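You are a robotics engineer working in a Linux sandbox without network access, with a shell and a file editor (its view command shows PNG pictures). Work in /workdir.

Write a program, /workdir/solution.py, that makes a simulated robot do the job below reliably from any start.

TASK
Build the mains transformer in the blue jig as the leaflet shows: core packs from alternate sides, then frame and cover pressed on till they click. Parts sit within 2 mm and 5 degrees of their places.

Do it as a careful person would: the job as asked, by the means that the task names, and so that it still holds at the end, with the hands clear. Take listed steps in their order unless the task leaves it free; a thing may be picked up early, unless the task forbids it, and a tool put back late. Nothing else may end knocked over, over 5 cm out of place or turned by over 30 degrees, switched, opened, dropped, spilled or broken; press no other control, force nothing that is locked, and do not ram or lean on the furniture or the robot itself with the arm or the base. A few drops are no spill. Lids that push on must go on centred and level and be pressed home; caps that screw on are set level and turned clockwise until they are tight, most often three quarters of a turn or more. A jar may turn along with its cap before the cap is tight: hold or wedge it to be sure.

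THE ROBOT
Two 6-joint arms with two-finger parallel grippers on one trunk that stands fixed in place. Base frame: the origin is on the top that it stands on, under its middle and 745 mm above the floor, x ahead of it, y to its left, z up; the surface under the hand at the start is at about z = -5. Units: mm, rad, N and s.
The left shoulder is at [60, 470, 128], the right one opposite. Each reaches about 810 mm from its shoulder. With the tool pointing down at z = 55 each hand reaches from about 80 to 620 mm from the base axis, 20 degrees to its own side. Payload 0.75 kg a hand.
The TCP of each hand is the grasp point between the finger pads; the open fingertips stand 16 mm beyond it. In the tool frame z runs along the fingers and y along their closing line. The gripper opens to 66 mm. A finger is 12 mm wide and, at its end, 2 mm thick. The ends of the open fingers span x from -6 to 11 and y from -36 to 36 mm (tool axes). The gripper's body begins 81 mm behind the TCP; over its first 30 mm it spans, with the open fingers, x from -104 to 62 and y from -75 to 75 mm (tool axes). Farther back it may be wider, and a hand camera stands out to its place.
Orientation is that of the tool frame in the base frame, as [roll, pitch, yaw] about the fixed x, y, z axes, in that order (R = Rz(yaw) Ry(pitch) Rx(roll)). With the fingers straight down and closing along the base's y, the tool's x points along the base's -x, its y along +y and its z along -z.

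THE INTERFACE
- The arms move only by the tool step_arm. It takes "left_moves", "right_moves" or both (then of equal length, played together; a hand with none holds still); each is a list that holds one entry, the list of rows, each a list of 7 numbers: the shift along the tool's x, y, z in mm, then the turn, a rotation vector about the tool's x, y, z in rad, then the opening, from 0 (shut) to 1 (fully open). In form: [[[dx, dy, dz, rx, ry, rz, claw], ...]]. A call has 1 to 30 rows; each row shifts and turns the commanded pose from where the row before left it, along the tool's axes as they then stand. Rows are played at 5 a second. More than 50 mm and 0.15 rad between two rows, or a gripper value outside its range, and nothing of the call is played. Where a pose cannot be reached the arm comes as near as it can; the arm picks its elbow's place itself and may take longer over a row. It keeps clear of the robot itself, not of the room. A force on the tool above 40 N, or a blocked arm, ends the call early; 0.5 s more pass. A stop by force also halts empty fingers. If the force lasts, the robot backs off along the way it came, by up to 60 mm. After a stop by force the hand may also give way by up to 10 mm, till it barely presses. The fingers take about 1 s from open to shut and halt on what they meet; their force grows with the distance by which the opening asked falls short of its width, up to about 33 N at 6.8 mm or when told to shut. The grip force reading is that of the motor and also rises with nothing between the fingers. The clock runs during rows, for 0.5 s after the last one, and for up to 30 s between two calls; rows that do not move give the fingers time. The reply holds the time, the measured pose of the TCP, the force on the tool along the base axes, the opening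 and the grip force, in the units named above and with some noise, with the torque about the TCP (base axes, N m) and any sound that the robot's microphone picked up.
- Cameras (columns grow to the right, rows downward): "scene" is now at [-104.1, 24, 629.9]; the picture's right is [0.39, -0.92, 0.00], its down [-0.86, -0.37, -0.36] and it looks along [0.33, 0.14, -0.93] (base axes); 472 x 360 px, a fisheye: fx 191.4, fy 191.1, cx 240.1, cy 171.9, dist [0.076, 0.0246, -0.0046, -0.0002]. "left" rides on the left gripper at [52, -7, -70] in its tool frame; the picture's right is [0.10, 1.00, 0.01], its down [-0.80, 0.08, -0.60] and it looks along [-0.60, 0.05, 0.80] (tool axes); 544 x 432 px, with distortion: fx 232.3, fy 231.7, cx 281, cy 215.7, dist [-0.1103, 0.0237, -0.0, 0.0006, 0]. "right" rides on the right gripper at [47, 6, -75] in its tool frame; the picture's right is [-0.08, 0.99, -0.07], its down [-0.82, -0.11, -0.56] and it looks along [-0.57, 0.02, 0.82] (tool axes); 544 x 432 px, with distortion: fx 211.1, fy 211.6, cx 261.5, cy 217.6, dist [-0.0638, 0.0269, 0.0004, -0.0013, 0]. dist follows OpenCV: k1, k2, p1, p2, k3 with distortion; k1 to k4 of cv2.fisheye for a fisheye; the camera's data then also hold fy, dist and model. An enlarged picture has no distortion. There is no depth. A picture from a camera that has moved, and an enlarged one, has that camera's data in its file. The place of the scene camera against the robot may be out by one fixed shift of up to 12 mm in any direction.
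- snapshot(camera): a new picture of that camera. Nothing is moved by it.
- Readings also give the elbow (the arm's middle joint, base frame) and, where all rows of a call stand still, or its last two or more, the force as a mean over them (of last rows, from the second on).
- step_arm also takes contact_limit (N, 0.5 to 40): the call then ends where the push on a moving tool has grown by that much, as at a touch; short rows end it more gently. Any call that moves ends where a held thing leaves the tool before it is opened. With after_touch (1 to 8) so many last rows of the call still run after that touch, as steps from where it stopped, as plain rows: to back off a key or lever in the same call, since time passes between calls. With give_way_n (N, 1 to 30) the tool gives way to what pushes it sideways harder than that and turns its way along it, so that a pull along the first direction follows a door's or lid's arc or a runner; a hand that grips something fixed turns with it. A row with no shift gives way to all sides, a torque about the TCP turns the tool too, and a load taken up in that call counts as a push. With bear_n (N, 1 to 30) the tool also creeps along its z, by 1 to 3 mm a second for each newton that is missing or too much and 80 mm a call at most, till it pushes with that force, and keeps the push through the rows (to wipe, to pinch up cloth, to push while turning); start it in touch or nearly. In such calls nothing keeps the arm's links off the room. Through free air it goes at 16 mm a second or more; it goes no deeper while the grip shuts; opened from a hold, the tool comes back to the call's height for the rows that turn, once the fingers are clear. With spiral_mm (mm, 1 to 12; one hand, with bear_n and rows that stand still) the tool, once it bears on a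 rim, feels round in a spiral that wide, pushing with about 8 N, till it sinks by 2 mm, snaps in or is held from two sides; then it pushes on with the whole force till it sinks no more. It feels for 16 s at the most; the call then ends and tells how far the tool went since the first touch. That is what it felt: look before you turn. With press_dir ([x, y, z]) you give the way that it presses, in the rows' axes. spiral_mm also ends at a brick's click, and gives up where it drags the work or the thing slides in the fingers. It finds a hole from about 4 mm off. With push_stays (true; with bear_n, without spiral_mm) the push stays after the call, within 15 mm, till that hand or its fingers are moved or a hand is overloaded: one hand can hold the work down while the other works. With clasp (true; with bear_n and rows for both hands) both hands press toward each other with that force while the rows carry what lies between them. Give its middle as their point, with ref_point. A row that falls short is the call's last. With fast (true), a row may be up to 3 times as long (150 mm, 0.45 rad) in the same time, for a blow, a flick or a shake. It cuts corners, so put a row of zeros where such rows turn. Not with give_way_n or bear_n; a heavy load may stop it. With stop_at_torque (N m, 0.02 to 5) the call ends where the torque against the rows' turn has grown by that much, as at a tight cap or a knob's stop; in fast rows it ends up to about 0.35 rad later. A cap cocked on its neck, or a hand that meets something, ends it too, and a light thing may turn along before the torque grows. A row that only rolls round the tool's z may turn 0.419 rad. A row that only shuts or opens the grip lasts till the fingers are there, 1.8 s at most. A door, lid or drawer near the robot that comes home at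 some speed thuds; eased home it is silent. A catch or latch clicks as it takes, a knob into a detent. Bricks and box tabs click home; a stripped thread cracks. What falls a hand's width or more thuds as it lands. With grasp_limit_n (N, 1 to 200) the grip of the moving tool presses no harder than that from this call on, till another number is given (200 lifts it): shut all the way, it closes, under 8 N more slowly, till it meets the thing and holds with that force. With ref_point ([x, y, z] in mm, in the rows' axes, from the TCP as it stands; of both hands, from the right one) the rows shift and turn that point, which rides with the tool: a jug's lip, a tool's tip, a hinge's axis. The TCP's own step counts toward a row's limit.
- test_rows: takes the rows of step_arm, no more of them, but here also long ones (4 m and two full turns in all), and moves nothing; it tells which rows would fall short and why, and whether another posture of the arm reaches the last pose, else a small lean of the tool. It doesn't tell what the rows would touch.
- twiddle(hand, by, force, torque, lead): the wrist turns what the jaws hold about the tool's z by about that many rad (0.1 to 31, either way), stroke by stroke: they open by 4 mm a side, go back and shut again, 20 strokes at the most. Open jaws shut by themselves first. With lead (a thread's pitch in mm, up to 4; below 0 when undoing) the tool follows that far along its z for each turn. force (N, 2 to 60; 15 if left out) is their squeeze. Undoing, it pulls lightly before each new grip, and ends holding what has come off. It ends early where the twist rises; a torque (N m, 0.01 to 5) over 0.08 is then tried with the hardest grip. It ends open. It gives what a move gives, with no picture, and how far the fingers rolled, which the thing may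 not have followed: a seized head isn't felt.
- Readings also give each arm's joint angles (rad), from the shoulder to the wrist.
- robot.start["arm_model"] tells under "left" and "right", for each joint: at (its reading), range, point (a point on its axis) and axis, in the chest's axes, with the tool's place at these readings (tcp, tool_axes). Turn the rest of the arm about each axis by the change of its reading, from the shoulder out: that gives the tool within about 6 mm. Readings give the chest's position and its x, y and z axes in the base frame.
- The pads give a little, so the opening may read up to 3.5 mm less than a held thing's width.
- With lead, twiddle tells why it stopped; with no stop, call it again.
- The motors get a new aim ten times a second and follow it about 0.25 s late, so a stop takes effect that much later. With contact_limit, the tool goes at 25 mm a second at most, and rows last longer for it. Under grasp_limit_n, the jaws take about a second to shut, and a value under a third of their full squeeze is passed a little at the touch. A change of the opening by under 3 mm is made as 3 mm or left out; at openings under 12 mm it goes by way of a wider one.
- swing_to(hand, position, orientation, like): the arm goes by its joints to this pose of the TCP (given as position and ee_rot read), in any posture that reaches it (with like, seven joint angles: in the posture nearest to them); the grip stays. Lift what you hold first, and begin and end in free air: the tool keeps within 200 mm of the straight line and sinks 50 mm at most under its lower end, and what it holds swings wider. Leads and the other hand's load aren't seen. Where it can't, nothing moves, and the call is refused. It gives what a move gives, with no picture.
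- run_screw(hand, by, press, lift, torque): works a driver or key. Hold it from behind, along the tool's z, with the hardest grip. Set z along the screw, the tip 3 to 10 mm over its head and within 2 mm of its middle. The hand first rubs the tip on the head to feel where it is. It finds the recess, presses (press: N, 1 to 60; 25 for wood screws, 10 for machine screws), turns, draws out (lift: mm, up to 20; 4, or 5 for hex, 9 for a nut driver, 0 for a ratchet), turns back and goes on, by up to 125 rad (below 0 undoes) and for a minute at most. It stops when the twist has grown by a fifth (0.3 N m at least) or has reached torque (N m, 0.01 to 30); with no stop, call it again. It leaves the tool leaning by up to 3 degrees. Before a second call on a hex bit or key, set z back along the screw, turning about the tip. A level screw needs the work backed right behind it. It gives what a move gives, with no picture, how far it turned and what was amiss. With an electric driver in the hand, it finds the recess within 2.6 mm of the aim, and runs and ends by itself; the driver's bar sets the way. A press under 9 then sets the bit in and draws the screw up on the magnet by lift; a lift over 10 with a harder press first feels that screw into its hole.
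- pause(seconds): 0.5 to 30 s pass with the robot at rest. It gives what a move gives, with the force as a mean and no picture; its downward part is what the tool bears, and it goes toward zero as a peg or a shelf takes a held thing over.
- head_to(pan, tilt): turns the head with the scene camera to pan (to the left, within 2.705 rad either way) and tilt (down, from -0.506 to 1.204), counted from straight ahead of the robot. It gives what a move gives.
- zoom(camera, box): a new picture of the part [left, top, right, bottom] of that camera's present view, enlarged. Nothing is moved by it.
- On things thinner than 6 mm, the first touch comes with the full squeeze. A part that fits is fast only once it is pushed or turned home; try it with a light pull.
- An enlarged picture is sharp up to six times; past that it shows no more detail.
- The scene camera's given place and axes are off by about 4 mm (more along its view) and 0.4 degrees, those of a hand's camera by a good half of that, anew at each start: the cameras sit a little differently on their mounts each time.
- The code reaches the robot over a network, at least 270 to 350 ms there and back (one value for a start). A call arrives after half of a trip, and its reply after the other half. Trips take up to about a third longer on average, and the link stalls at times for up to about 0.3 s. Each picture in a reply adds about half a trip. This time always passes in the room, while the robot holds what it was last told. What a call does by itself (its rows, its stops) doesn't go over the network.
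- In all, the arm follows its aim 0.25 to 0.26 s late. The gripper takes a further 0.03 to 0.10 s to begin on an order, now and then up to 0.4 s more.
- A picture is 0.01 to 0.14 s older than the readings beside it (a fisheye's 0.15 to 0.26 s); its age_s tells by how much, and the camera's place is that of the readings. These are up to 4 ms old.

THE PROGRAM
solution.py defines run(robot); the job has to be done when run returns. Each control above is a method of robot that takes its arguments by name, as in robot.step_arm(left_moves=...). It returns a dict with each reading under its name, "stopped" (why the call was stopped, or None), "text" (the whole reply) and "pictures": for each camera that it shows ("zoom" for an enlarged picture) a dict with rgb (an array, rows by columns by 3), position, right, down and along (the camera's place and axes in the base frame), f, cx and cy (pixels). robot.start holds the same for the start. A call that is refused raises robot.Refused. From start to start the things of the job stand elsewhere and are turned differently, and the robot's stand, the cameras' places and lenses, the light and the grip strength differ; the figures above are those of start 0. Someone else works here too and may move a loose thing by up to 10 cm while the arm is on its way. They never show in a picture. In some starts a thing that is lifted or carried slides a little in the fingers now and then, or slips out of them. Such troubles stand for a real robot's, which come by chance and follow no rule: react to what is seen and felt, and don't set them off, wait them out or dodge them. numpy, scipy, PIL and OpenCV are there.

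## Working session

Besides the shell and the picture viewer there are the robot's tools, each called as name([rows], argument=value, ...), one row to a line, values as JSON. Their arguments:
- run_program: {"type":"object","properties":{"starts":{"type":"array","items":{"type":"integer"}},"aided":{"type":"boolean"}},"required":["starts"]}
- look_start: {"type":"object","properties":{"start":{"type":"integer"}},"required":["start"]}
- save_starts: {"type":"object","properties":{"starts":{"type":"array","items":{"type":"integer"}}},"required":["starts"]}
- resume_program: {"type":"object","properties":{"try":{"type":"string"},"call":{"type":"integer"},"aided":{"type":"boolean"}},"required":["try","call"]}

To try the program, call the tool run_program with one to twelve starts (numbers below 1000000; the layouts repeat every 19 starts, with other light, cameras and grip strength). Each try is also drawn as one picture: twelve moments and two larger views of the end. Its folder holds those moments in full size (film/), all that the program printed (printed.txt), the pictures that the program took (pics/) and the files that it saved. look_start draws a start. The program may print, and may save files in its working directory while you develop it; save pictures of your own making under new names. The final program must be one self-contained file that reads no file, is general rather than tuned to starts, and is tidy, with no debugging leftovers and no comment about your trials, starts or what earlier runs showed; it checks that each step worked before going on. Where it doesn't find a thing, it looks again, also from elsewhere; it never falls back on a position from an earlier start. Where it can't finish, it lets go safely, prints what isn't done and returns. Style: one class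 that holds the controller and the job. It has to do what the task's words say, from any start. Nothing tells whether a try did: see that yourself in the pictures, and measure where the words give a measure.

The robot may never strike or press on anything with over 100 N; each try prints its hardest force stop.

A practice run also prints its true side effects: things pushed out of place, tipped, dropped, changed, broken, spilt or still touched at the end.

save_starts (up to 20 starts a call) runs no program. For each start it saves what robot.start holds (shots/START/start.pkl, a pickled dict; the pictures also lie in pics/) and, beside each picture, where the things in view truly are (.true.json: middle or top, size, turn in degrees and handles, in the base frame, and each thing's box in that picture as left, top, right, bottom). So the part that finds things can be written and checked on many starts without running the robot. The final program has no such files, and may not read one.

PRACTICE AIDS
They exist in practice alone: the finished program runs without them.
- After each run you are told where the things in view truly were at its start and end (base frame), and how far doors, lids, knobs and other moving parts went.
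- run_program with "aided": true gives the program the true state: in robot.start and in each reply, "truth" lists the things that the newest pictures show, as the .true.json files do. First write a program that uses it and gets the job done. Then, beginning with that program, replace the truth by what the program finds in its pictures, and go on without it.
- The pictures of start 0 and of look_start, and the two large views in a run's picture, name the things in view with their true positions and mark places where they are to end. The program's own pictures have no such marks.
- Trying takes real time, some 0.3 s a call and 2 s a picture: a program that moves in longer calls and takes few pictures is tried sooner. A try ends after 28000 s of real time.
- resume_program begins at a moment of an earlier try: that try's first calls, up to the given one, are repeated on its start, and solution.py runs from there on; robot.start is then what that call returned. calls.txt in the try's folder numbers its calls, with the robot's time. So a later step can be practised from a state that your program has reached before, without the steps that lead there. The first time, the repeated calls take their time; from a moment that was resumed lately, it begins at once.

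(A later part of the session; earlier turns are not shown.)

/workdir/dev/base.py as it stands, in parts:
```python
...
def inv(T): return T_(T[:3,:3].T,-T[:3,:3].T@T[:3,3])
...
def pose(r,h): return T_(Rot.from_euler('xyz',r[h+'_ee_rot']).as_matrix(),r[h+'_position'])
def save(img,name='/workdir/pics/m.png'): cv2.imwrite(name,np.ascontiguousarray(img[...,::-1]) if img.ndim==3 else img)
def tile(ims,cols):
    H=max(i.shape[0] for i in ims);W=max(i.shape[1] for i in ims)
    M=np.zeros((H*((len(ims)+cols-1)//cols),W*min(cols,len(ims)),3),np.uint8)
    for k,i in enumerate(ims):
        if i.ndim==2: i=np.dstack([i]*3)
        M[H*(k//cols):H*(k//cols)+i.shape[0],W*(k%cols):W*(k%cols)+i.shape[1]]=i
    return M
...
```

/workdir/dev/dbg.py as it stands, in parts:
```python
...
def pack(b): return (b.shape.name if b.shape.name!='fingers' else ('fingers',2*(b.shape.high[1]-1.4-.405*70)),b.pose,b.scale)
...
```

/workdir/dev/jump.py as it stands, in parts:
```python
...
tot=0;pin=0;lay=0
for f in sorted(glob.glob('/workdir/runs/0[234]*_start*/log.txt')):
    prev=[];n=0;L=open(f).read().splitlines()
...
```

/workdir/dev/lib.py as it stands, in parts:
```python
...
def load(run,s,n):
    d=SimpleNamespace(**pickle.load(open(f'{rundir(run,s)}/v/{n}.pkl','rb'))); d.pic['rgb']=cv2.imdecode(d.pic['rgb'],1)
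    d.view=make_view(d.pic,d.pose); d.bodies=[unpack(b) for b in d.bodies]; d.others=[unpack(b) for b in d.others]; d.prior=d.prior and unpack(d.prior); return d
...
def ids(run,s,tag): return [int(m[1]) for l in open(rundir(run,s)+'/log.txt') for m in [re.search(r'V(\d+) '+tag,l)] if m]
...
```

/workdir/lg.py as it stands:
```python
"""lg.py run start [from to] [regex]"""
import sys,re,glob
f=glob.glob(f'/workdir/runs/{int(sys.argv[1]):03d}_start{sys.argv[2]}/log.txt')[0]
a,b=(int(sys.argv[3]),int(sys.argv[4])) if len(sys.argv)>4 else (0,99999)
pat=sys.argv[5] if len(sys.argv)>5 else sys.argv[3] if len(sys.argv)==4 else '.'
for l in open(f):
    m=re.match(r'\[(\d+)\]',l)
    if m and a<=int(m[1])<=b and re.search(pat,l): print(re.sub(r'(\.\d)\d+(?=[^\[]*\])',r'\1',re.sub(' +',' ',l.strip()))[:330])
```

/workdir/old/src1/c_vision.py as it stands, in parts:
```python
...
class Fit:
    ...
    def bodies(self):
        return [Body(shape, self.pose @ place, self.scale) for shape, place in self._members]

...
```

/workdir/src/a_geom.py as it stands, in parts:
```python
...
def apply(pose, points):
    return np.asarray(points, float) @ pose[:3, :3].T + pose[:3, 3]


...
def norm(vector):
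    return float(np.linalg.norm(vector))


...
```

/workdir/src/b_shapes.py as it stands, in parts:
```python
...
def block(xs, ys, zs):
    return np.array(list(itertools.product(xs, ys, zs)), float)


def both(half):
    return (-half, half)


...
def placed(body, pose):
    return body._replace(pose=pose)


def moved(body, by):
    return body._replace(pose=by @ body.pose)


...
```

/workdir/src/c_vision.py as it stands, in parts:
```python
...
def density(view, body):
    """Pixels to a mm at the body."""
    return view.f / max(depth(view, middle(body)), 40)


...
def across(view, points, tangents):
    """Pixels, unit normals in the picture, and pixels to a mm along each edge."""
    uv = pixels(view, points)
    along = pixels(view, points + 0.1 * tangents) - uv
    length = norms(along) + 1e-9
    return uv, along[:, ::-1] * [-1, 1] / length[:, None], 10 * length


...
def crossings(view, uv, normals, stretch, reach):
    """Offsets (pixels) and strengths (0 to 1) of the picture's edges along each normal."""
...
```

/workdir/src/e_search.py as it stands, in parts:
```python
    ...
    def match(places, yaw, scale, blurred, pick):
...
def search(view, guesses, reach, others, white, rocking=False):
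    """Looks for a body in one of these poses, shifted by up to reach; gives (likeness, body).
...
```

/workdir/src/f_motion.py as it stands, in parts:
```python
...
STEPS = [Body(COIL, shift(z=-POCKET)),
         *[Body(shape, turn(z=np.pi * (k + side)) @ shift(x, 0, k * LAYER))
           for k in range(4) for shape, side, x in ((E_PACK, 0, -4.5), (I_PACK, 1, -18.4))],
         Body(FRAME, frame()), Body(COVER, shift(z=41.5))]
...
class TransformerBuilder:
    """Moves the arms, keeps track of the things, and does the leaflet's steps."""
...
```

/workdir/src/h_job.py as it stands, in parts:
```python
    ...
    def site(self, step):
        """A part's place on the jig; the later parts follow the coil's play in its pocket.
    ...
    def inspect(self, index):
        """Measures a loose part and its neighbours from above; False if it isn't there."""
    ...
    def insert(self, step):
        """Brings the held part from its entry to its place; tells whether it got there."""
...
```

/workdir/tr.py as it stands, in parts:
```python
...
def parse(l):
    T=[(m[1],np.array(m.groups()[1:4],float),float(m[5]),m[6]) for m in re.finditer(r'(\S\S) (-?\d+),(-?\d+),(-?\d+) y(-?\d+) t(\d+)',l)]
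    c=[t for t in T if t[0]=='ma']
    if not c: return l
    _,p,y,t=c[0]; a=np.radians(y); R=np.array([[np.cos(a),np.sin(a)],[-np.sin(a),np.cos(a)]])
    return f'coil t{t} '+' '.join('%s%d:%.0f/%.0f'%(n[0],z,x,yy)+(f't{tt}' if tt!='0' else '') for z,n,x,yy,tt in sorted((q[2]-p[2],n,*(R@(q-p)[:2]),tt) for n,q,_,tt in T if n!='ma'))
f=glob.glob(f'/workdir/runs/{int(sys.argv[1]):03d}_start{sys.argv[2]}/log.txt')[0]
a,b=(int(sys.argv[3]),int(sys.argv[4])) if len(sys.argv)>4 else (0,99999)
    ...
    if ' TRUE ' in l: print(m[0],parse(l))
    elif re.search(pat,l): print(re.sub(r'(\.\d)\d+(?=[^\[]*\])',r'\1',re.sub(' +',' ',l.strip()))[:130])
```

```bash
cd /workdir && cat dev/jump.py | head -40; cat > dev/tv.py <<'EOF'
"""tv.py run start from to [regex]: log interleaved with the truth of each view (packs against the coil)"""
import sys,glob,re,pickle,numpy as np
d=glob.glob(f'/workdir/runs/{int(sys.argv[1]):03d}_start{sys.argv[2]}')[0]; a,b=int(sys.argv[3]),int(sys.argv[4]); pat=sys.argv[5] if len(sys.argv)>5 else 'slide|thread|settle|pinched|MISHAP|TXT|closed'
last=None; ref=None
for l in open(d+'/log.txt'):
    m=re.match(r'\[(\d+)\] (V(\d+))?',l)
    if not(m and a<=int(m[1])<=b): continue
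    if m[2]:
        T=pickle.load(open(f'{d}/v/{m[3]}.pkl','rb'))['truth']
        c=[t for t in T if 'coil' in t['name']]
        if c and ref is None: ref=c[0]
        if ref is None: continue
        p=np.array(ref['centre']); y=np.radians(ref['yaw']); R=np.array([[np.cos(y),np.sin(y)],[-np.sin(y),np.cos(y)]])
        s=' '.join('%s%d:%.0f/%.0f'%(n,z,x,yy)+(f't{tt}' if tt else '')+(f'y{w:.0f}' if abs(w)>1 else '') for z,n,x,yy,tt,w in sorted((t['centre'][2]-p[2],t['name'][0],*(R@(t['centre']-p)[:2]),t['tilt'],(t['yaw']-ref['yaw']+90)%180-90) for t in T if np.linalg.norm((t['centre']-p)[:2])<70 and 'rest' not in t['name']))
        if s!=last: print(m[0],'   ',s)
        last=s
    elif re.search(pat,l): print(re.sub(r'(\.\d)\d+(?=[^\[]*\])',r'\1',re.sub(' +',' ',l.strip()))[:130])
EOF
python dev/tv.py 50 174 530 590; echo; python dev/tv.py 50 167 280 320
```

```text
import glob,re,numpy as np
tot=0;pin=0;lay=0
for f in sorted(glob.glob('/workdir/runs/0[234]*_start*/log.txt')):
    prev=[];n=0;L=open(f).read().splitlines()
    for l in L:
        if ' TRUE ' not in l: continue
        T=[(m[1],np.array(list(map(float,m.group(2,3,4)))),float(m[5])) for m in re.finditer(r'(\S\S) (-?\d+),(-?\d+),(-?\d+) y(-?\d+)',l)]
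        c=[t for t in T if t[0]=='ma']
        if not c: continue
        c=c[0]; a=np.radians(c[2]); R=np.array([[np.cos(a),np.sin(a)],[-np.sin(a),np.cos(a)]])
        bad=[]
        for k,p,y in T:
            d=R@(p-c[1])[:2]; z=p[2]-c[1][2]; yy=(y-c[2]+90)%180-90
            if k in('e-','st') and z>-20 and (abs(abs(d[0])-(4.5 if k=='e-' else 18))>3.2 or abs(d[1])>3 or abs(yy)>5): bad.append((k,d.round(1).tolist(),z,yy))
        n+=1
        if bad: print(f.split('/')[3],l.split()[0],'check',n,bad)
    if n>=9: tot+=1; pin+=sum('pinched' in l for l in L)
print(tot,pin)
[533] V163     e-16:-6/-0 s-16:19/-0 e-8:4/0 s-8:-20/-0 e0:-5/-1 m0:0/0 s0:19/-0 e31:45/-1t1
[536] settle 0 [ 0.5 0.5 -0.4 0.2 0.0 -0.1] None
[538] V165     e-16:-6/-0 s-16:19/-0 e-8:4/0 s-8:-20/-0 e0:-5/-1 m0:0/0 s0:19/-0 e11:34/1
[546] settle 6 [-0.1 0.2 0.8 -0.1 0.0 0.0] None
[547] V167     e-16:-6/-0 s-16:19/-0 e-8:4/0 s-8:-20/-0 e0:-5/-1 m0:0/0 s0:19/-0 e10:35/0t1
[555] settle 7 [-0.0 0.1 1.4 0.0 -0.1 -0.0] (0, 0, -0.1)
[559] settle 2 [ 0.2 0.6 0.2 0.1 -0.1 -0.1] (0, 0, -0.3)
[561] V168     e-16:-5/1 s-16:19/-0 s-16:66/5t180 e-8:4/0 s-8:-20/-0 e0:-4/-0 m0:0/0 e9:27/-0t3
[564] thread True 5.227 [ 1.1 0.4 -0.3 0.1 -1.0 0.1]
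[564] slide 0.000 [-22.6 0.8 0.1 0.1 -1.0 0.0] [0.4, -2.9, -1.0]
[565] slide 0.000 [-15.1 0.5 -0.3 0.1 -0.1 0.3] [-0.6, 8.3, 0.3]
[566] slide 0.000 [-9.0 0.8 -0.0 0.1 -0.1 0.3] [-1.1, 12.7, -0.6]
[567] slide 0.000 [-4.5 1.1 -0.3 -0.0 0.0 0.7] [-1.1, 13.4, 0.2]
[568] slide 0.200 [-4.2 1.2 -0.3 0.0 0.2 0.5] [-0.7, 12.9, -0.4]
[569] slide 0.440 [-4.2 1.3 -0.4 0.0 0.3 0.3] [0.4, -2.8, 2.1]
[570] slide 0.728 [-4.0 1.4 -0.4 0.1 0.1 0.3] [2.1, -8.7, 2.7]
[571] slide 1.074 [-3.9 1.3 -0.4 0.1 0.0 0.3] [0.5, -6.2, 3.8]
[572] slide 1.488 [-3.8 1.1 -0.4 0.0 -0.1 0.2] [1.4, -4.1, -0.4]
[573] slide 1.986 [-3.4 1.2 -0.0 -0.0 -0.3 0.2] [0.6, 1.5, 1.5]
[574] slide 2.583 [-2.7 0.8 0.0 -0.1 -0.7 0.4] [0.2, 2.4, -1.4]
[575] slide 0.000 [ 1.2 -0.3 0.5 0.1 -0.6 -0.1] [0.4, 5.1, -1.5]
[576] settle 1 [-0.2 0.6 -0.0 0.4 0.1 0.1] (0, 0, -0.3)
[578] V171     e-16:-6/-0 s-16:18/-1 s-16:66/5t180 e-8:4/-0 s-8:-21/0 e0:-14/1y-2 m0:-1/0 e9:4/-0t2
[585] V173     e-16:-6/-0 s-16:18/-1 s-16:66/5t180 e-8:4/-0 s-8:-21/0 e0:-14/1y-2 m0:-1/0 e9:4/-0t4

[280] V87     e-16:-5/-0 s-16:19/-0 m0:0/0 e14:47/-3t1
[284] settle 1 [ 0.7 -0.5 -1.3 0.0 -0.0 0.1] None
[286] V89     e-16:-5/-0 s-16:19/-0 e-4:35/1 m0:0/0
[296] settle 7 [-0.1 0.6 -0.1 -0.2 0.3 -0.0] None
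[297] V91     e-16:-5/-0 s-16:19/-0 e-6:34/-0 m0:0/0
[299] settle 2 [-0.0 0.2 -0.5 -0.0 0.3 0.0] (0, 0, -0.1)
[300] settle 0 [ 1.1 -0.8 -0.0 -0.1 0.0 0.1] (0, 0, -0.3)
[302] V92     e-16:-6/-0 s-16:29/-2y3 e-7:28/0t13 m0:-1/-0
[305] thread True 2.402 [ -0.1 -1.0 1.2 0.4 -13.2 0.1]
[305] slide 0.000 [-22.8 -0.9 1.7 0.4 -13.2 0.1] [-1.2, 9.6, -2.5]
[306] slide 0.000 [-15.6 0.5 0.4 0.2 0.0 0.2] [-0.4, 10.7, -1.2]
[307] slide 0.000 [-7.8 0.0 1.0 0.1 -0.0 0.1] [-1.1, 11.3, -1.0]
[308] slide 0.000 [-0.2 -0.4 0.5 0.1 0.1 -0. ] [-0.4, 12.4, -1.7]
[308] settle 0 [ 0.4 -0.2 -0.5 -0.1 0.1 0. ] (0, 0, -0.3)
[310] V96     e-16:-6/-0 s-16:29/-2y4 e-8:4/0 m0:-1/-0
[317] V98     e-16:-6/-0 s-16:29/-2y4 e-8:5/-1 m0:-1/-0
```

```bash
cd /workdir && cat > dev/jump2.py <<'EOF'
"""jump2.py runs: when packs that lie in the core move"""
import sys,glob,re,pickle,os,numpy as np
for run in sys.argv[1:]:
 for d in sorted(glob.glob(f'/workdir/runs/{int(run):03d}_*start*')):
  if not os.path.exists(d+'/v/1.pkl'): continue
  prev={}; between=[]; step=''; n=0; ev=0
  for l in open(d+'/log.txt'):
    m=re.match(r'\[(\d+)\] (V(\d+))?',l)
    if not m: continue
    if not m[2]:
        w=l.split()[1]
        if w=='TRUE': n+=1; fresh=True
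        if w in('slide','thread','settle','pinched','lower','closed','MISHAP','press') and w not in between: between.append(w)
        continue
    try: T=pickle.load(open(f'{d}/v/{m[3]}.pkl','rb'))['truth']
    except Exception: continue
    c=[t for t in T if 'coil' in t['name']]
    if not c or n<1: continue
    p=np.array(c[0]['centre']); y=np.radians(c[0]['yaw']); R=np.array([[np.cos(y),np.sin(y)],[-np.sin(y),np.cos(y)]])
    P=[(t['name'][0],*(R@(t['centre']-p)[:2]),t['centre'][2]-p[2],t['tilt']) for t in T if 'core' in t['name'] and np.linalg.norm((t['centre']-p)[:2])<90]
    sc=c[0]['size'][2]/55
    for layer in range(4):
        for kind,k,x0 in (('e',2*layer+2,4.5),('s',2*layer+3,18.3)):
            if n<k: continue
            z=(-15.6+8*layer)*sc
            good=[q for q in P if q[0]==kind and abs(q[3]-z)<2.5 and abs(abs(q[1])-x0*sc)<3.2 and abs(q[2])<2.8]
            bad=[q for q in P if q[0]==kind and abs(q[3]-z)<2.5 and q not in good]
            if good: prev[k]=True
            elif prev.get(k) and (bad or (kind=='s' and any(q[0]=='s' and q[3]<-12 and abs(q[1])>25 for q in P))):
                prev[k]=False; ev+=1
                if ev<3: print(d[14:],m[0],'done',n,'layer',layer+1,kind,np.round([q[1:] for q in bad]).tolist(),between)
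    between=[]
EOF
ls runs | cut -c1-3 | uniq -c | awk '{printf "%s:%s ",$2,$1}'; echo; time python dev/jump2.py 30 31 32 33 34 35 36 37 38 39 40 41 42 44 47 49 50
```

```text
003:1 004:1 006:1 007:1 008:8 009:2 010:1 011:1 012:1 013:1 014:1 015:4 016:10 017:9 018:1 019:3 020:1 021:2 022:1 023:2 024:3 025:1 026:1 027:1 028:3 029:4 030:1 031:6 032:2 033:12 034:1 035:1 036:12 037:12 038:2 039:2 040:2 041:12 042:12 043:12 044:12 045:12 046:10 047:12 048:1 049:12 050:12 
036_start28 [516] V139 done 6 layer 1 e [[-60.0, -0.0, -18.0, 0.0]] ['MISHAP', 'lower']
036_start28 [516] V139 done 6 layer 1 s [[-25.0, -1.0, -18.0, 0.0]] ['MISHAP', 'lower']
036_start4 [583] V155 done 7 layer 1 e [[9.0, 0.0, -14.0, 0.0]] ['settle', 'slide']
036_start4 [583] V155 done 7 layer 1 s [[30.0, -0.0, -14.0, 0.0], [-33.0, -1.0, -14.0, 0.0]] ['settle', 'slide']
041_start55 [511] V165 done 8 layer 4 e [[8.0, 0.0, 9.0, 0.0]] ['settle', 'slide']
042_start69 [561] V161 done 6 layer 2 s [[23.0, 0.0, -8.0, 0.0]] ['settle', 'pinched']
042_start70 [876] V261 done 8 layer 1 e [[1.0, 1.0, -17.0, 19.0]] ['settle', 'closed']
042_start70 [887] V263 done 8 layer 1 s [[-30.0, 1.0, -18.0, 0.0]] ['lower']
042_start72 [428] V121 done 4 layer 1 s [[56.0, 13.0, -16.0, 0.0]] []
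042_start72 [449] V130 done 4 layer 1 s [[56.0, 13.0, -16.0, 0.0]] []
042_start77 [539] V167 done 6 layer 1 s [] []
042_start77 [539] V167 done 6 layer 2 s [] []
044_start112 [318] V101 done 4 layer 2 e [[9.0, -1.0, -8.0, 0.0]] ['settle']
047_start147 [551] V180 done 8 layer 3 s [[-18.0, -6.0, 0.0, 0.0]] ['slide', 'settle']
047_start147 [551] V180 done 8 layer 4 e [[-9.0, -0.0, 9.0, 0.0]] ['slide', 'settle']
047_start152 [784] V226 done 9 layer 4 s [] ['settle', 'lower', 'press']
047_start155 [681] V214 done 7 layer 3 s [[19.0, -3.0, 0.0, 0.0]] []
050_start167 [302] V92 done 3 layer 1 s [[30.0, -2.0, -16.0, 0.0]] ['settle']
050_start167 [594] V188 done 7 layer 3 s [] ['settle', 'closed']
050_start174 [561] V168 done 7 layer 3 s [] ['settle']
050_start174 [578] V171 done 7 layer 3 e [[-12.0, 1.0, 0.0, 0.0]] ['thread', 'slide', 'settle']
real	0m6.672s
user	0m3.063s
sys	0m1.877s
```

```bash
cd /workdir && python dev/tv.py 47 147 505 556; echo; python dev/tv.py 47 155 535 600;  echo; python dev/tv.py 42 69 520 565
```

```text
[505] closed 54.300 55.252 32.900 [-0.1 0.3 -0.1]
[508] V171     e-16:5/0 s-16:-20/-0 e-8:-5/-0 s-8:18/-0 e0:4/-1 m0:0/0 s0:-20/-0 e9:-6/-1
[512] V172     e-16:5/0 s-16:-20/-0 e-8:-5/-0 s-8:18/-0 e0:4/-1 m0:0/0 s0:-20/-0 e9:-6/-1 s43:32/4t4
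[515] settle 0 [-0.7 -0.3 -1.2 0.3 0.1 0.2 ] None
[517] V174     e-16:5/0 s-16:-20/-0 e-8:-5/-0 s-8:18/-0 e0:4/-1 m0:0/0 s0:-20/-0 e9:-6/-1 s18:23/1t4
[522] settle 3 [-0.3 -0.1 0.5 0.1 0.0 -0.2 ] None
[522] slide 0.000 [-4.2 -0.1 1.9 -0.1 0.0 0.2 ] [-0.3, -2.0, -0.8]
[523] slide 0.000 [-0.0 0.3 2.3 -0.1 -0.0 0. ] [-0.7, -12.6, -1.2]
[529] settle 5 [-0.8 1.3 -1.7 0.4 0.3 -0.0] (0, 0, -0.3)
[531] V176     e-16:5/0 s-16:-20/-0 e-8:-5/-0 s-8:18/-0 e0:4/-1 m0:-1/-1 s0:-20/-0 e9:-6/-1 s17:19/2t4
[533] slide 0.000 [-0.2 -1.4 2.7 -0.5 0.0 0.0] [0.3, -6.5, -0.6]
[539] settle 5 [ 0.7 -1.4 1.4 -0.3 0.1 0.2] (0, 0, -0.3)
[541] V178     e-16:5/0 s-16:-20/-0 e-8:-5/-0 s-8:18/-0 e0:4/-1 m0:-1/0 s0:-20/-0 e9:-7/-0 s12:18/-1t3
[543] slide 0.000 [ 0.8 1.7 0.8 0.1 -1.6 -0.3] [0.3, 6.7, -1.6]
[549] settle 5 [ 0.1 -0.9 2.6 -0.1 0.2 -0.0] (0, 0, -0.3)
[551] V180     e-16:5/0 s-16:-20/-0 e-8:-5/-0 s-8:18/-0 e0:4/-1 m0:-1/0 s0:-19/-6 e9:-10/-0y-2 s9:18/-0t5
[553] MISHAP the I pack would not go home

[537] settle 2 [-0.2 1.0 -0.3 0.1 0.1 -0.0] None
[539] V176     e-16:-4/-0 s-16:20/-0 e-8:5/1 s-8:-19/-1 e0:-4/-0 m0:0/0 s0:20/-0 e11:35/-1
[543] settle 2 [ 0.1 0.3 0.2 -0.2 -0.0 -0.1] None
[544] V178     e-16:-4/-0 s-16:20/-0 e-8:5/1 s-8:-19/-1 e0:-4/-0 m0:0/0 s0:20/-0 e11:36/-0t1
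[552] settle 7 [-0.7 0.5 -0.1 -0.1 0.2 -0.0] (0, 0, -0.1)
[556] settle 2 [-4.0 -1.2 -0.1 -0.2 0.2 -0.2] (0, 0, -0.3)
[558] V179     e-16:-4/-0 s-16:19/-1 e-8:4/0 s-8:-20/-1 e0:-5/-1 m0:-1/-1 s0:19/-1 e9:32/-3t1
[561] thread True 0.036 [-2.9 2.9 0.2 0.0 0.4 0.3 ]
[564] V182     e-16:-4/-0 s-16:19/-1 e-8:4/0 s-8:-20/-1 e0:-5/-1 m0:0/0 s0:19/-1 e10:34/-1
[569] settle 2 [-0.3 0.0 -0.2 0.1 -0.1 0.0] (0, 0, -0.1)
[573] settle 2 [-3.0 -2.7 -0.3 -0.2 0.1 -0.3] (0, 0, -0.3)
[575] V185     e-16:-5/-1 s-16:19/-1 e-8:4/0 s-8:-21/-0 e0:-5/-1 m0:-1/-1t1 s0:18/-1 e9:32/-1t1
[578] thread True 0.221 [-3.5 1.0 0.3 -0.0 0.5 0.5 ]
[581] V188     e-16:-5/-1 s-16:19/-1 e-8:4/0 s-8:-21/-0 e0:-5/-1 m0:-1/-1 s0:18/-1 e11:35/-1
[592] settle 7 [-1.2 0.2 0.2 0.5 -0.1 -0.1] (0, 0, -0.1)
[596] settle 2 [-4.8 -1.7 -0.3 -0.1 0.2 -0.4] (0, 0, -0.3)
[598] V191     e-16:-5/-1 s-16:19/-2 e-8:4/0 s-8:-21/-0 e0:-5/-1 m0:-1/-1 s0:18/-2 e9:32/-3

[521] V150     e-16:5/0 s-16:-18/-0 e-8:-4/0 s-8:20/-0 m0:0/0 e1:6/0 s23:-35/-1
[524] settle 0 [-0.0 1.0 -1.6 0.1 0.1 0.3] None
[526] V152     e-16:5/0 s-16:-18/-0 e-8:-4/0 s-8:20/-0 m0:0/0 e1:6/0 s6:-24/0t1
[534] settle 6 [ 0.2 -0.4 -0.7 0.6 -0.4 -0.0] None
[534] slide 0.000 [-5.0 -0.3 3.3 -0.2 -0.7 0.0] [-0.1, -1.4, -0.2]
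[535] slide 0.000 [ 0.1 -0.1 0.0 0.0 -0.0 -0.1] [0.9, 8.3, -1.0]
[535] settle 0 [ 0.1 0.0 -0.0 0.0 0.0 0.1] (0, 0, -0.3)
[537] V154     e-16:5/0 s-16:-18/-0 e-8:-4/0 s-8:20/-0 m0:0/0 e1:6/0 s2:-20/0
[544] V156     e-16:5/0 s-16:-18/-0 e-8:-4/0 s-8:20/-0 m0:0/0 e1:6/0 s1:-20/0
[552] settle 0 [ 0.2 -1.4 2.7 -0.4 -0.0 0.1] None
[555] settle 2 [-0.2 0.2 0.7 -0.1 0.0 0.1] None
[556] pinched 44.063 [ 0.6 -0.2 0.7]
[561] V161     e-16:5/0 s-16:-18/-0 e-8:-4/0 s-8:23/0y-3 m0:0/0 e1:5/0 s1:-18/-0
```

```bash
cd /workdir && cat src/c_vision.py; cat > /tmp/a.py <<'EOF'
import sys; sys.path.insert(0,'/workdir/dev')
from lib import *
ims=[]
for run,s,k in ((47,147,-2),(47,155,-2),(50,167,0),(50,167,-2),(50,170,-2),(50,171,-1),(50,172,-2),(50,176,-2),(50,177,-2)):
    d=load(run,s,ids(run,s,'core')[k]); im=d.pic['rgb']; ims.append(cv2.resize(im,(420,int(420*im.shape[0]/im.shape[1])),interpolation=cv2.INTER_AREA))
import inspect; print(inspect.getsource(tile),inspect.getsource(save))
save('m',tile(ims,3))
EOF
python /tmp/a.py
```

```text
# ------------------------------------------------------------------ vision

BINS = 12


def project(picture, points):
    """Pixels of points given in the camera's own frame, with its distortion."""
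    x, y, z = np.moveaxis(np.asarray(points, float), -1, 0)
    k = picture.get("dist")
    if picture.get("model") == "fisheye":
        radius = np.hypot(x, y) + 1e-9
        angle = np.arctan2(radius, z)
        gain = angle * np.polyval([*k[::-1], 1], angle ** 2) / radius
    else:
        gain = 1 / np.maximum(z, 1.0)
        if k is not None:
            square = np.minimum((x * x + y * y) * gain ** 2, 4)
            gain = gain * (1 + k[0] * square + k[1] * square ** 2)
    return np.stack([picture["f"] * gain * x + picture["cx"],
                     picture.get("fy", picture["f"]) * gain * y + picture["cy"]], -1)


def camera_pose(picture):
    u, _, v = np.linalg.svd(np.array([picture[k] for k in ("right", "down", "along")]).T)
    return frame(u @ v, picture["position"])


def make_view(picture, pose):
    """A picture without distortion, and the pose of its camera."""
    tone = np.log(picture["rgb"].astype(np.float32) + 25)
    grey = tone.mean(2, keepdims=True)
    return View(picture, pose, picture["f"], np.array(tone.shape[1::-1]),
                cv2.GaussianBlur(grey + 1.6 * (tone - grey), (0, 0), 0.8), {})


def pixels(view, points):
    return project(view.picture, apply(inv(view.pose), points))


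def depth(view, points):
    return (points - view.pose[:3, 3]) @ view.pose[:3, 2]


def density(view, body):
    """Pixels to a mm at the body."""
    return view.f / max(depth(view, middle(body)), 40)


def inside(view, uv, border=3):
    return ((uv > border) & (uv < view.size - 1 - border)).all(-1)


def colours(view, points):
    uv = pixels(view, points)
    uv = np.round(uv[inside(view, uv, 0)]).astype(int)
    return view.picture["rgb"][uv[:, 1], uv[:, 0]].astype(float)


def across(view, points, tangents):
    """Pixels, unit normals in the picture, and pixels to a mm along each edge."""
    uv = pixels(view, points)
    along = pixels(view, points + 0.1 * tangents) - uv
    length = norms(along) + 1e-9
    return uv, along[:, ::-1] * [-1, 1] / length[:, None], 10 * length


def outline(view, body, others=(), clip=True, apart=0.0):
    """Points and tangents of the body's edges that the camera can see past the others.

    Creases that run within apart (pixels) of a contour are left out.
    """
    eye = view.pose[:3, 3]
    points, tangents, keep = edges(body, eye)
    sight = (points - eye) / norms(points - eye)[:, None]
    keep &= (depth(view, points) > 15) & (inside(view, pixels(view, points)) | (not clip))
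    keep &= np.abs((sight * tangents).sum(1)) < 0.97
    for other, grow in [(body, -0.05)] + [(b, b.shape.halo) for b in others]:
        keep[keep] = ~hides(other, eye, points[keep], grow)
    points, tangents, sight = points[keep], tangents[keep], sight[keep]
    if not (apart and len(points)):
        return points, tangents
    crease = hides(body, eye, points + 0.8 * sight, -0.02)
    uv, normals, stretch = across(view, points, tangents)
    to = uv[~crease] - uv[crease][:, None]
    normal = normals[crease][:, None]
    beside = ((np.abs((normals[~crease] * normal).sum(2)) > 0.95)
              & (np.abs((to * normal).sum(2)) < apart)
              & (np.abs((to[..., ::-1] * normal) @ [1, -1]) < 1.5 * stretch[crease, None] + 1))
    crease[crease] = beside.any(1)
    return points[~crease], tangents[~crease]


def crossings(view, uv, normals, stretch, reach):
    """Offsets (pixels) and strengths (0 to 1) of the picture's edges along each normal."""
    steps = np.arange(-reach - 2, reach + 3, dtype=np.float32)
    along = normals[:, ::-1] * [1, -1] * np.clip(0.45 * stretch, 0.8, 3.5)[:, None]
    profile = 0
    for tap in range(-2, 3):
        grid = (uv + tap * along)[:, None] + steps[:, None] * normals[:, None]
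        profile = profile + cv2.remap(view.tone, grid.astype(np.float32), None,
                                      cv2.INTER_LINEAR, borderMode=cv2.BORDER_REPLICATE)
    slope = norms(profile[:, 2:] - profile[:, :-2]) / 10
    base = cv2.morphologyEx(slope, cv2.MORPH_OPEN, np.ones((1, 9), np.uint8))[:, 1:-1]
    before, here, after = slope[:, :-2], slope[:, 1:-1], slope[:, 2:]
    peak = (here > before) & (here >= after)
    rise = (here - 0.7 * base) ** 2
    offsets = peak * 0.5 * (after - before) / (np.abs(2 * here - before - after) + 1e-9)
    return steps[2:-2] + offsets, peak * rise / (rise + 0.012 ** 2)


def edge_maps(view, shrink):
    """For each direction, how strongly an edge of it passes each coarse pixel."""
    if shrink not in view.maps:
        tone = cv2.GaussianBlur(view.tone, (0, 0), 1.0 if shrink > 2 else 0.6)
        gx, gy = cv2.Sobel(tone, cv2.CV_32F, 1, 0) / 8, cv2.Sobel(tone, cv2.CV_32F, 0, 1) / 8
        xx, yy, xy = (gx * gx).sum(2), (gy * gy).sum(2), (gx * gy).sum(2)
        slope, angle = np.sqrt(xx + yy), 0.5 * np.arctan2(2 * xy, xx - yy)
        rows, cols = np.indices(slope.shape, np.float32)
        near, far = [[cv2.remap(slope, cols + d * np.cos(angle), rows + d * np.sin(angle),
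                                cv2.INTER_LINEAR, borderMode=cv2.BORDER_REPLICATE)
                      for d in both(step)] for step in (1.6, 4.0)]
        rise = np.maximum(slope - np.minimum(*far), 0) ** 2
        strength = (slope >= np.maximum(*near)) * rise / (rise + 0.008 ** 2)
        width, height = view.size // shrink
        maps = []
        for way in np.arange(BINS, dtype=np.float32) * np.float32(np.pi / BINS):
            thin = strength * np.exp(9 * (np.cos(2 * (angle - way)) - 1))
            thick = cv2.dilate(thin, np.ones((shrink | 1, shrink | 1), np.uint8))
            small = cv2.resize(thick[:height * shrink, :width * shrink], (width, height),
                               interpolation=cv2.INTER_AREA)
            maps.append(cv2.GaussianBlur(small, (0, 0), 0.7))
        view.maps[shrink] = np.array(maps)
    return view.maps[shrink]


def orange_flattened(view):
    """The view with nothing but the outlines of orange things."""
    warmth = np.clip(view.tone[..., :1] - view.tone[..., 2:], 0.3, 0.9)
    return view._replace(tone=warmth.repeat(3, 2), maps=view.maps.setdefault("orange", {}))


def sweep(view, guesses, others, reach, keep=3, cell=1.0, apart=3.0, least=0.0):
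    """Slides each guess across the picture by up to reach (mm); gives the best bodies."""
    view = orange_flattened(view) if guesses[0].shape is COVER else view
    fine = density(view, guesses[0])
    shrink = int(np.clip(round(fine * cell), 1, 8))
    span = int(np.ceil(reach * fine / shrink))
    maps = np.pad(edge_maps(view, shrink), ((0, 0), (2 * span, 2 * span), (2 * span, 2 * span)))
    found = []
    for body in guesses:
        points, tangents = outline(view, body, others, clip=False)
        if len(points) < 8:
            continue
        pick = slice(None, None, max(1, len(points) // 120))
        uv, normals, _ = across(view, points[pick], tangents[pick])
        ways = np.round(np.arctan2(normals[:, 1], normals[:, 0]) * BINS / np.pi).astype(int) % BINS
        total = np.zeros((2 * span + 1, 2 * span + 1), np.float32)
        for (col, row), way in zip(np.floor((uv + 0.5) / shrink).astype(int) + span, ways):
            if 0 <= col < maps.shape[2] - 2 * span and 0 <= row < maps.shape[1] - 2 * span:
                total += maps[way, row:row + 2 * span + 1, col:col + 2 * span + 1]
        stride = view.pose[:3, :2] * shrink * depth(view, points).mean() / view.f
        for _ in range(2):
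            row, col = np.unravel_index(total.argmax(), total.shape)
            found.append((total[row, col] / len(uv),
                          moved(body, frame(at=stride @ [col - span, row - span]))))
            total[max(row - 2, 0):row + 3, max(col - 2, 0):col + 3] = 0
    best = []
    for score, body in sorted(found, key=lambda item: -item[0]):
        if len(best) == keep or score < least:
            break
        if all(np.abs(corners(body) - corners(b)).max() > apart for b in best):
            best.append(body)
    return best


def spread(place, height, tilt, yaw, scale=1e-5):
    """The covariance of a pose (three shifts, three turns) and of its scale."""
    return np.diag(np.square([place, place, height, tilt, tilt, yaw, scale]))


def fit(view, body, others, doubt, prior=None, reach=2.0):
    """Fits a body to the edges in a view; doubt is the covariance of the prior pose."""
    prior = body if prior is None else placed(body, prior)
    stiffness = np.linalg.inv(doubt)
    for wide, narrow in ((reach, reach / 2), (reach / 2, reach / 5), (reach / 5, 0)):
        points, tangents = outline(view, body, others, apart=2.5 + 1.5 * wide * density(view, body))
        if len(points) < 8:
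            return Fit(body, 0.0, stiffness)
        uv, normals, stretch = across(view, points, tangents)
        local = apply(inv(view.pose), points)
        fine = view.f / local[:, 2]
        slant = -(normals * local[:, :2]).sum(1) / local[:, 2]
        pull = (np.c_[normals, slant] * fine[:, None]) @ view.pose[:3, :3].T
        lever = points - body.pose[:3, 3]
        rates = np.c_[pull, np.cross(lever, pull), (lever * pull).sum(1)]
        offsets, strengths = crossings(view, uv, normals, stretch,
                                       int(np.clip(2.2 * wide * np.median(fine), 6, 60)))
        share = np.clip(stretch / fine, 0.2, 1)
        strayed = np.r_[gap(prior.pose, body.pose), np.log(body.scale / prior.scale)]
        step = np.zeros(7)
        for blur in np.linspace(wide, narrow, 8):
            sigma = np.hypot(0.7, (0.6 * blur + 0.12) * fine)
            miss = offsets - (rates @ step)[:, None]
            likely = strengths * np.exp(-0.5 * (miss / sigma[:, None]) ** 2)
            mass = likely.sum(1)
            weight = share * mass / (mass + 0.25) / sigma ** 2
            information = (rates.T * weight) @ rates
            drive = rates.T @ (weight * (likely * miss).sum(1) / (mass + 1e-9))
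            step += np.linalg.solve(information + stiffness, drive - stiffness @ (strayed + step))
        body = Body(body.shape, nudged(body.pose, step), body.scale * np.exp(step[6]))
    return Fit(body, np.average(likely.max(1), weights=share), information)
def tile(ims,cols):
    H=max(i.shape[0] for i in ims);W=max(i.shape[1] for i in ims)
    M=np.zeros((H*((len(ims)+cols-1)//cols),W*min(cols,len(ims)),3),np.uint8)
    for k,i in enumerate(ims):
        if i.ndim==2: i=np.dstack([i]*3)
        M[H*(k//cols):H*(k//cols)+i.shape[0],W*(k%cols):W*(k%cols)+i.shape[1]]=i
    return M
 def save(img,name='/workdir/pics/m.png'): cv2.imwrite(name,np.ascontiguousarray(img[...,::-1]) if img.ndim==3 else img)
Traceback (most recent call last):
  File "/tmp/a.py", line 7, in <module>
    save('m',tile(ims,3))
    ~~~~^^^^^^^^^^^^^^^^^
  File "/workdir/dev/base.py", line 52, in save
    def save(img,name='/workdir/pics/m.png'): cv2.imwrite(name,np.ascontiguousarray(img[...,::-1]) if img.ndim==3 else img)
                                                                                                      ^^^^^^^^
AttributeError: 'str' object has no attribute 'ndim'
```

```bash
cd /workdir && mkdir -p pics && sed -i "s/save('m',tile(ims,3))/save(tile(ims,3))/; /inspect/d" /tmp/a.py && python /tmp/a.py
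```

```text
(no output)
```

View /workdir/pics/m.png

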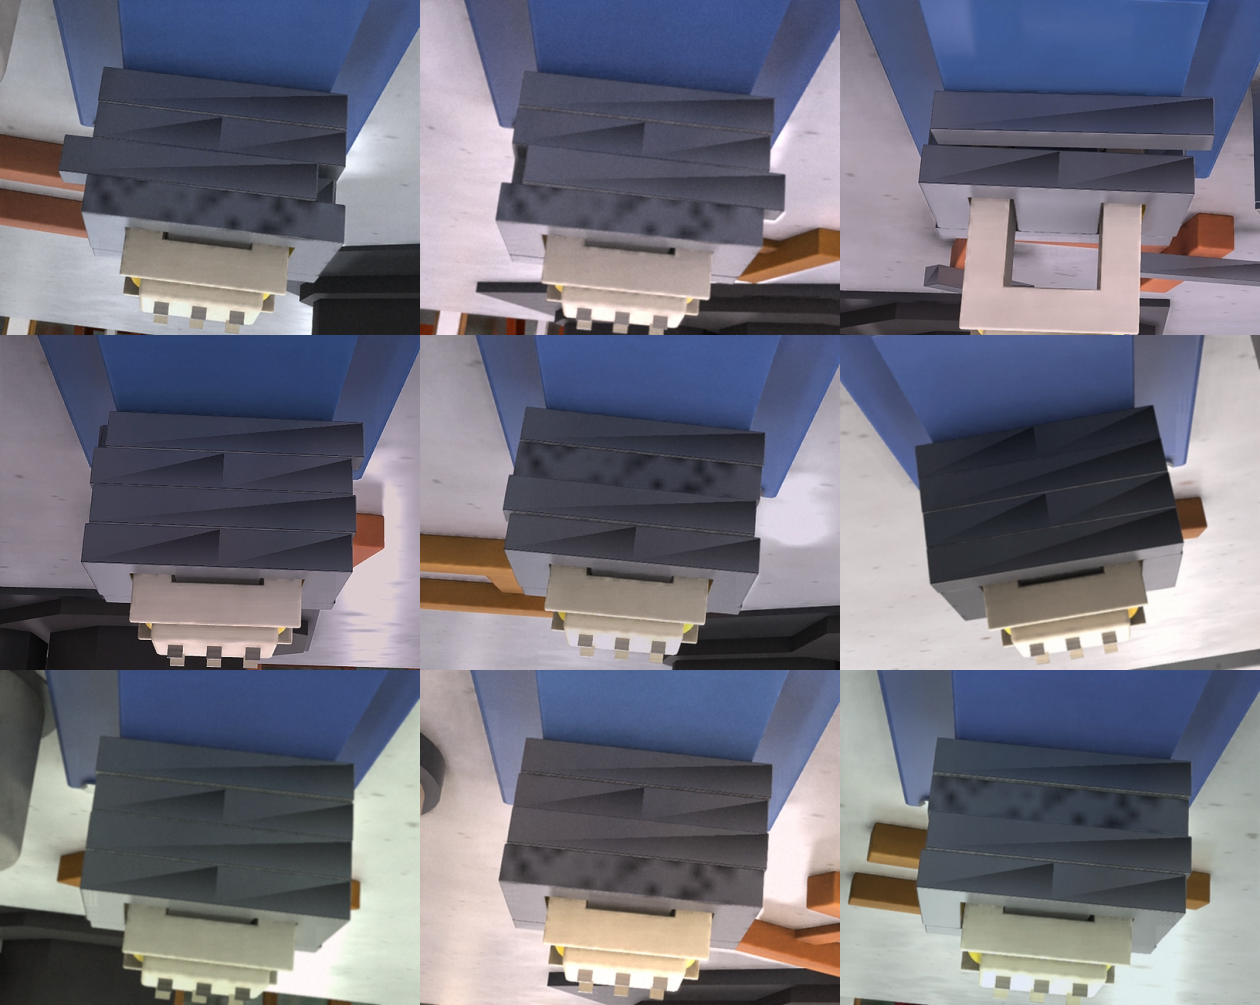

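```bash
cd /workdir && cat > dev/ovh.py <<'EOF'
import sys; sys.path.insert(0,'/workdir/dev')
from lib import *
def overhang2(view, pack):
    ends = apply(pack.pose, block(pack.shape.low[:1], both(27), range(2, 7)) * pack.scale)
    def support(aside):
        offsets, strengths = crossings(view, *across(view, ends + aside * pack.pose[:3, 1], pack.pose[:3, 2]), 8)
        return (strengths * np.exp(-0.5 * (offsets / density(view, pack)/0.5) ** 2)).max(1).mean()
    d=max(np.arange(-9, 9.1, 0.25), key=support)
    return d,support(d),support(0)
A=[]
for run in sys.argv[1:]:
  for dd in sorted(glob.glob(f'/workdir/runs/{int(run):03d}_start*')):
    s=dd.split('start')[1]
    for n in ids(run,s,'core'):
        d=load(run,s,n); slots=eval(re.search(r'\[.*?\]',d.tag)[0])
        for k in slots:
            r=overhang2(d.view,d.bodies[k]); e=overhang2(d.view,d.bodies[k+1]); A.append((*r,*e))
            if abs(r[0])>1.3 or abs(e[0])>1.3 or r[1]<0.5: print(run,s,n,k,np.array(r),np.array(e),d.tag)
A=np.array(A); print(len(A)); print(np.percentile(A,[2,10,50,90,98],axis=0))
EOF
python dev/ovh.py 44 47 49 50
```

```text
Traceback (most recent call last):
  File "/workdir/dev/ovh.py", line 15, in <module>
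    d=load(run,s,n); slots=eval(re.search(r'\[.*?\]',d.tag)[0])
                                ~~~~~~~~~~~~~~~~~~~~~~~~~~~^^^
TypeError: 'NoneType' object is not subscriptable
```

```bash
cd /workdir && python dev/ovh.py 47 49 50
```

```text
47 147 200 6 [-5.75  0.98  0.25] [-0.25  0.97  0.95] core [2, 6] [0, 1]
47 155 278 2 [0.5  0.98 0.57] [1.5  0.88 0.25] core [2, 6] [0, 2]
47 155 278 6 [4.25 0.88 0.17] [0.25 0.99 0.84] core [2, 6] [0, 2]
49 158 288 4 [0.5  0.98 0.55] [1.75 1.   0.22] core [4] [0]
49 165 240 6 [-1.    0.99  0.18] [-1.5   0.94  0.25] core [2, 6] [0, -2]
50 167 122 2 [3.75 0.56 0.07] [-0.25  0.98  0.9 ] core [2] [1]
50 167 200 2 [3.75 0.62 0.18] [-0.25  0.97  0.93] core [2] [0]
50 167 242 2 [3.5 0.6 0.1] [0.25 0.98 0.91] core [2, 6] [1, 0]
50 167 272 2 [2.75 0.94 0.08] [0.25 0.99 0.86] core [2, 6] [0, -2]
50 174 192 6 [-3.5   0.55  0.17] [0.25 0.99 0.9 ] core [2, 6] [0, 55]
210
[[-0.75  0.87  0.17 -1.21  0.93  0.24]
 [-0.5   0.95  0.58 -0.5   0.95  0.43]
 [ 0.    0.98  0.9   0.    0.98  0.86]
 [ 0.25  0.99  0.98  0.5   0.99  0.98]
 [ 2.43  1.    0.99  0.75  1.    0.99]]
```

```bash
cd /workdir && cat > dev/ovh.py <<'EOF'
import sys; sys.path.insert(0,'/workdir/dev')
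from lib import *
def overhang2(view, pack):
    ends = block(pack.shape.low[:1], both(27), range(2, 7)) * pack.scale
    def support(off):
        edge = across(view, apply(pack.pose, ends + off), pack.pose[:3, 2])
        offsets, strengths = crossings(view, *edge, 8)
        return (strengths * np.exp(-2 * (offsets / density(view, pack)) ** 2)).max(1).mean() - 0.004*norm(off)
    d=max(block(range(-14, 3), np.arange(-9, 9.1, 0.3),[0]), key=support)
    return *d[:2],support(d)
A=[]
t=time.time()
for run in sys.argv[1:]:
  for dd in sorted(glob.glob(f'/workdir/runs/{int(run):03d}_start*')):
    s=dd.split('start')[1]
    for n in ids(run,s,'core'):
        d=load(run,s,n); slots=eval(re.search(r'\[.*?\]',d.tag)[0])
        jig=d.others[0]
        for k in slots:
            b=TransformerBuilder.__new__(TransformerBuilder); b.scale=jig.scale; b.built=[moved(d.bodies[0],inv(jig.pose))]
            r,e=(overhang2(d.view,placed(d.bodies[j],jig.pose@b.site(STEPS[j]))) for j in (k,k+1)); A.append((*r,*e))
            if max(abs(r[1]),abs(e[1]))>1.3 or min(r[0],e[0])<-2 or r[2]<0.7: print(run,s,n,k,np.array(r),np.array(e),d.tag)
A=np.array(A); print(len(A),(time.time()-t)/len(A)/2); print(np.percentile(A,[2,10,50,90,98],axis=0))
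EOF
python dev/ovh.py 47 49 50
```

```text
47 147 200 6 [ 0.   -5.7   0.97] [0.   0.9  0.96] core [2, 6] [0, 1]
47 155 278 6 [1.   4.5  0.95] [ 0.   -0.3   0.94] core [2, 6] [0, 2]
50 167 122 2 [-10.     2.4    0.91] [0.   0.   0.98] core [2] [1]
50 167 200 2 [-10.     2.4    0.95] [0.   0.   0.97] core [2] [0]
50 167 242 2 [-10.     2.7    0.93] [-1.    0.6   0.95] core [2, 6] [1, 0]
50 167 272 2 [1.   2.7  0.96] [0.   0.3  0.97] core [2, 6] [0, -2]
50 174 192 6 [-2.   -3.3   0.55] [0.   0.6  0.98] core [2, 6] [0, 55]
50 174 194 4 [ 0.   -0.3   0.95] [-7.    0.9   0.96] core [4] [2]
210 0.16610847257432484
[[-2.   -1.2   0.94 -1.   -0.6   0.94]
 [-1.   -0.9   0.95 -1.   -0.6   0.95]
 [ 0.    0.    0.98  0.    0.    0.97]
 [ 1.    0.9   0.99  1.    0.6   0.99]
 [ 1.    2.18  1.    1.    0.9   1.  ]]
```

```bash
cd /workdir && python dev/tv.py 50 174 636 830 'plan|berth|found|closed|MISHAP|TXT|pinched|RESULT' | cut -c1-150; python lg.py 50 174 641 722 'V\d+' | cut -c1-120 | head -40
```

```text
[640] V193     e-16:-4/-0 s-16:19/-1 s-16:67/4t180 e-8:5/-1 s-8:-20/-0 e0:-12/1y-2 m0:0/0 e9:5/-1t4 s9:-20/-0
[641] plan 5.742 right [170.4 8.5 48.8] [-1. 0. -0.1] 49 [ 75. 105. -7.6]
[654] closed 55.900 56.154 33.400 [0.3 1.0 1.4]
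[657] V199     s-16:21/-2 s-16:67/4t180 e-13:-3/-1t7 e-6:6/-1t7 s-3:-17/-1t7 m3:3/-1t7 e7:-16/-1t15 e10:9/-2t13 s20:-21/-1
[657] berth 3.916 [355. -35. -3.4] [0. 0. 1.]
[668] plan 4.771 right [182.6 29.6 49.3] [ 1. -0. -0.1] 60 [ 75. 105. -7.6]
[672] V200     e-16:-4/-1 s-16:-33/-3t90y-81 s-16:19/-1 s-16:67/4t180 e-8:5/-1 e0:5/-1 m0:1/-1
[685] V203     e-16:-4/-1 s-16:-33/-3t90y-81 s-16:67/4t180 e-8:5/-1 e0:5/-1 m0:1/-1
[701] V208     e-16:-4/-1 s-16:-33/-3t90y-81 s-16:19/-1 s-16:67/4t180 e-8:5/-1 e0:5/-1 m0:1/-1
[702] V209     e-16:-4/-1 s-16:-33/-3t90y-81 s-16:67/4t180 e-8:5/-1 e0:5/-1 m0:1/-1
[706] V211     e-16:-4/-1 s-16:-33/-3t90y-81 s-16:19/-1 s-16:67/4t180 e-8:5/-1 e0:5/-1 m0:1/-1
[710] V213     e-16:-4/-1 s-16:-33/-3t90y-81 s-16:67/4t180 e-8:5/-1 e0:5/-1 m0:1/-1
[717] V216     e-16:-4/-1 s-16:-33/-3t90y-81 s-16:19/-1 s-16:67/4t180 e-8:5/-1 e0:5/-1 m0:1/-1
[717] found E pack 0.724 0 [363.4 -39.2 -2.3] -45.670 [-0. 0. 1.]
[722] V217     e-16:-4/-1 s-16:-33/-3t90y-81 s-16:67/4t180 e-8:5/-1 e0:5/-1 m0:1/-1
[722] found I pack 0.988 0 [211.0 85.6 27.9] -122.513 [0. 0. 1.]
[723] plan 1.381 left [211.0 85.6 23.8] [-1. 0. -0.] 25 None
[727] V218     e-16:-4/-1 s-16:-33/-3t90y-81 s-16:19/-1 s-16:67/4t180 e-8:5/-1 e0:5/-1 m0:1/-1
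[735] found I pack 0.968 1 [210.8 85.6 28.7] -122.172 [-0. -0. 1.]
[736] plan 1.091 left [210.8 85.6 24.5] [-1. 0. -0.] 23 None
[740] V223     e-16:-4/-1 s-16:-33/-3t90y-81 s-16:67/4t180 e-8:5/-1 e0:5/-1 m0:1/-1
[752] closed 55.100 56.154 33.400 [0.2 0.3 0.3]
[755] V227     e-16:-4/-1 s-16:-33/-3t90y-81 e-8:5/-1 e0:5/-1 m0:1/-1 s2:68/5t180
[759] V228     e-16:-4/-1 s-16:-33/-3t90y-81 s-16:19/-1 e-8:5/-1 e0:5/-1 m0:1/-1 s25:35/-4t179
[772] V230     e-16:-4/-1 s-16:-33/-3t90y-81 s-16:19/-1t1 e-8:4/-1t1 m0:-0/-1 e1:5/-2t2 s8:23/-2t178
[785] V232     s-17:19/-1t1 e-16:-4/-1 s-16:-33/-3t90y-81 e-8:5/-1t2 m0:-0/-1 e1:5/-1t2 s8:24/-2t178
[798] V234     e-16:-5/-2 s-16:-33/-3t90y-81 s-16:19/-1t1 e-8:5/-1t2 m0:1/-1 e1:5/-1t2 s8:24/-2t178
[811] V236     s-17:19/-1t1 e-16:-5/-1 s-16:-33/-3t90y-81 e-8:5/-1t1 m0:-0/-1 e1:5/-2t2 s8:23/-3t177
[813] V237     s-17:19/-1t1 e-16:-5/-1 s-16:-33/-3t90y-81 e-8:5/-1t2 m0:-0/-1 e1:5/-2t2 s8:23/-3t177
[822] MISHAP the I pack could not be lined up with its place
[826] V238     e-16:-5/-1 s-16:-33/-3t90y-81 s-16:19/-1 e-8:5/-1 e0:5/-2 m0:-0/-1 s18:34/1t178
[641] V194 core [4] [2] 1.356
[645] V195 match I pack 0.889 [ 0.0 0.0 0.1 -0.0 0.0 -0.0]
[645] V196 match I pack 0.893 [ 0. -0. -0. -0.0 0. -0. ]
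[645] V197 match I pack 0.539 [-0.2 -0.3 -0.0 0.2 -0.0 -0.5]
[649] V198 match I pack 0.909 [-0.0 -0.2 0.2 -0.0 -0.1 -0.0]
[657] V199 match I pack 0.974 [ 0.4 0.7 1.2 0.0 -0.5 0.7]
[672] V200 match E pack 0.448 [ 8.3 18.2 16.4 0.6 -0.0 0.5]
[677] V201 scan 0.249
[680] V202 scan 0.357
[685] V203 scan 0.283
[689] V204 scan 0.318
[694] V205 scan 0.341
[695] V206 scan 0.520
[698] V207 scan 0.257
[701] V208 scan 0.328
[702] V209 scan 0.138
[705] V210 scan 0.724
[706] V211 scan 0.353
[709] V212 scan 0.307
[710] V213 scan 0.265
[713] V214 scan 0.202
[716] V215 scan 0.496
[717] V216 scan 0.286
[722] V217 scan 0.988
```

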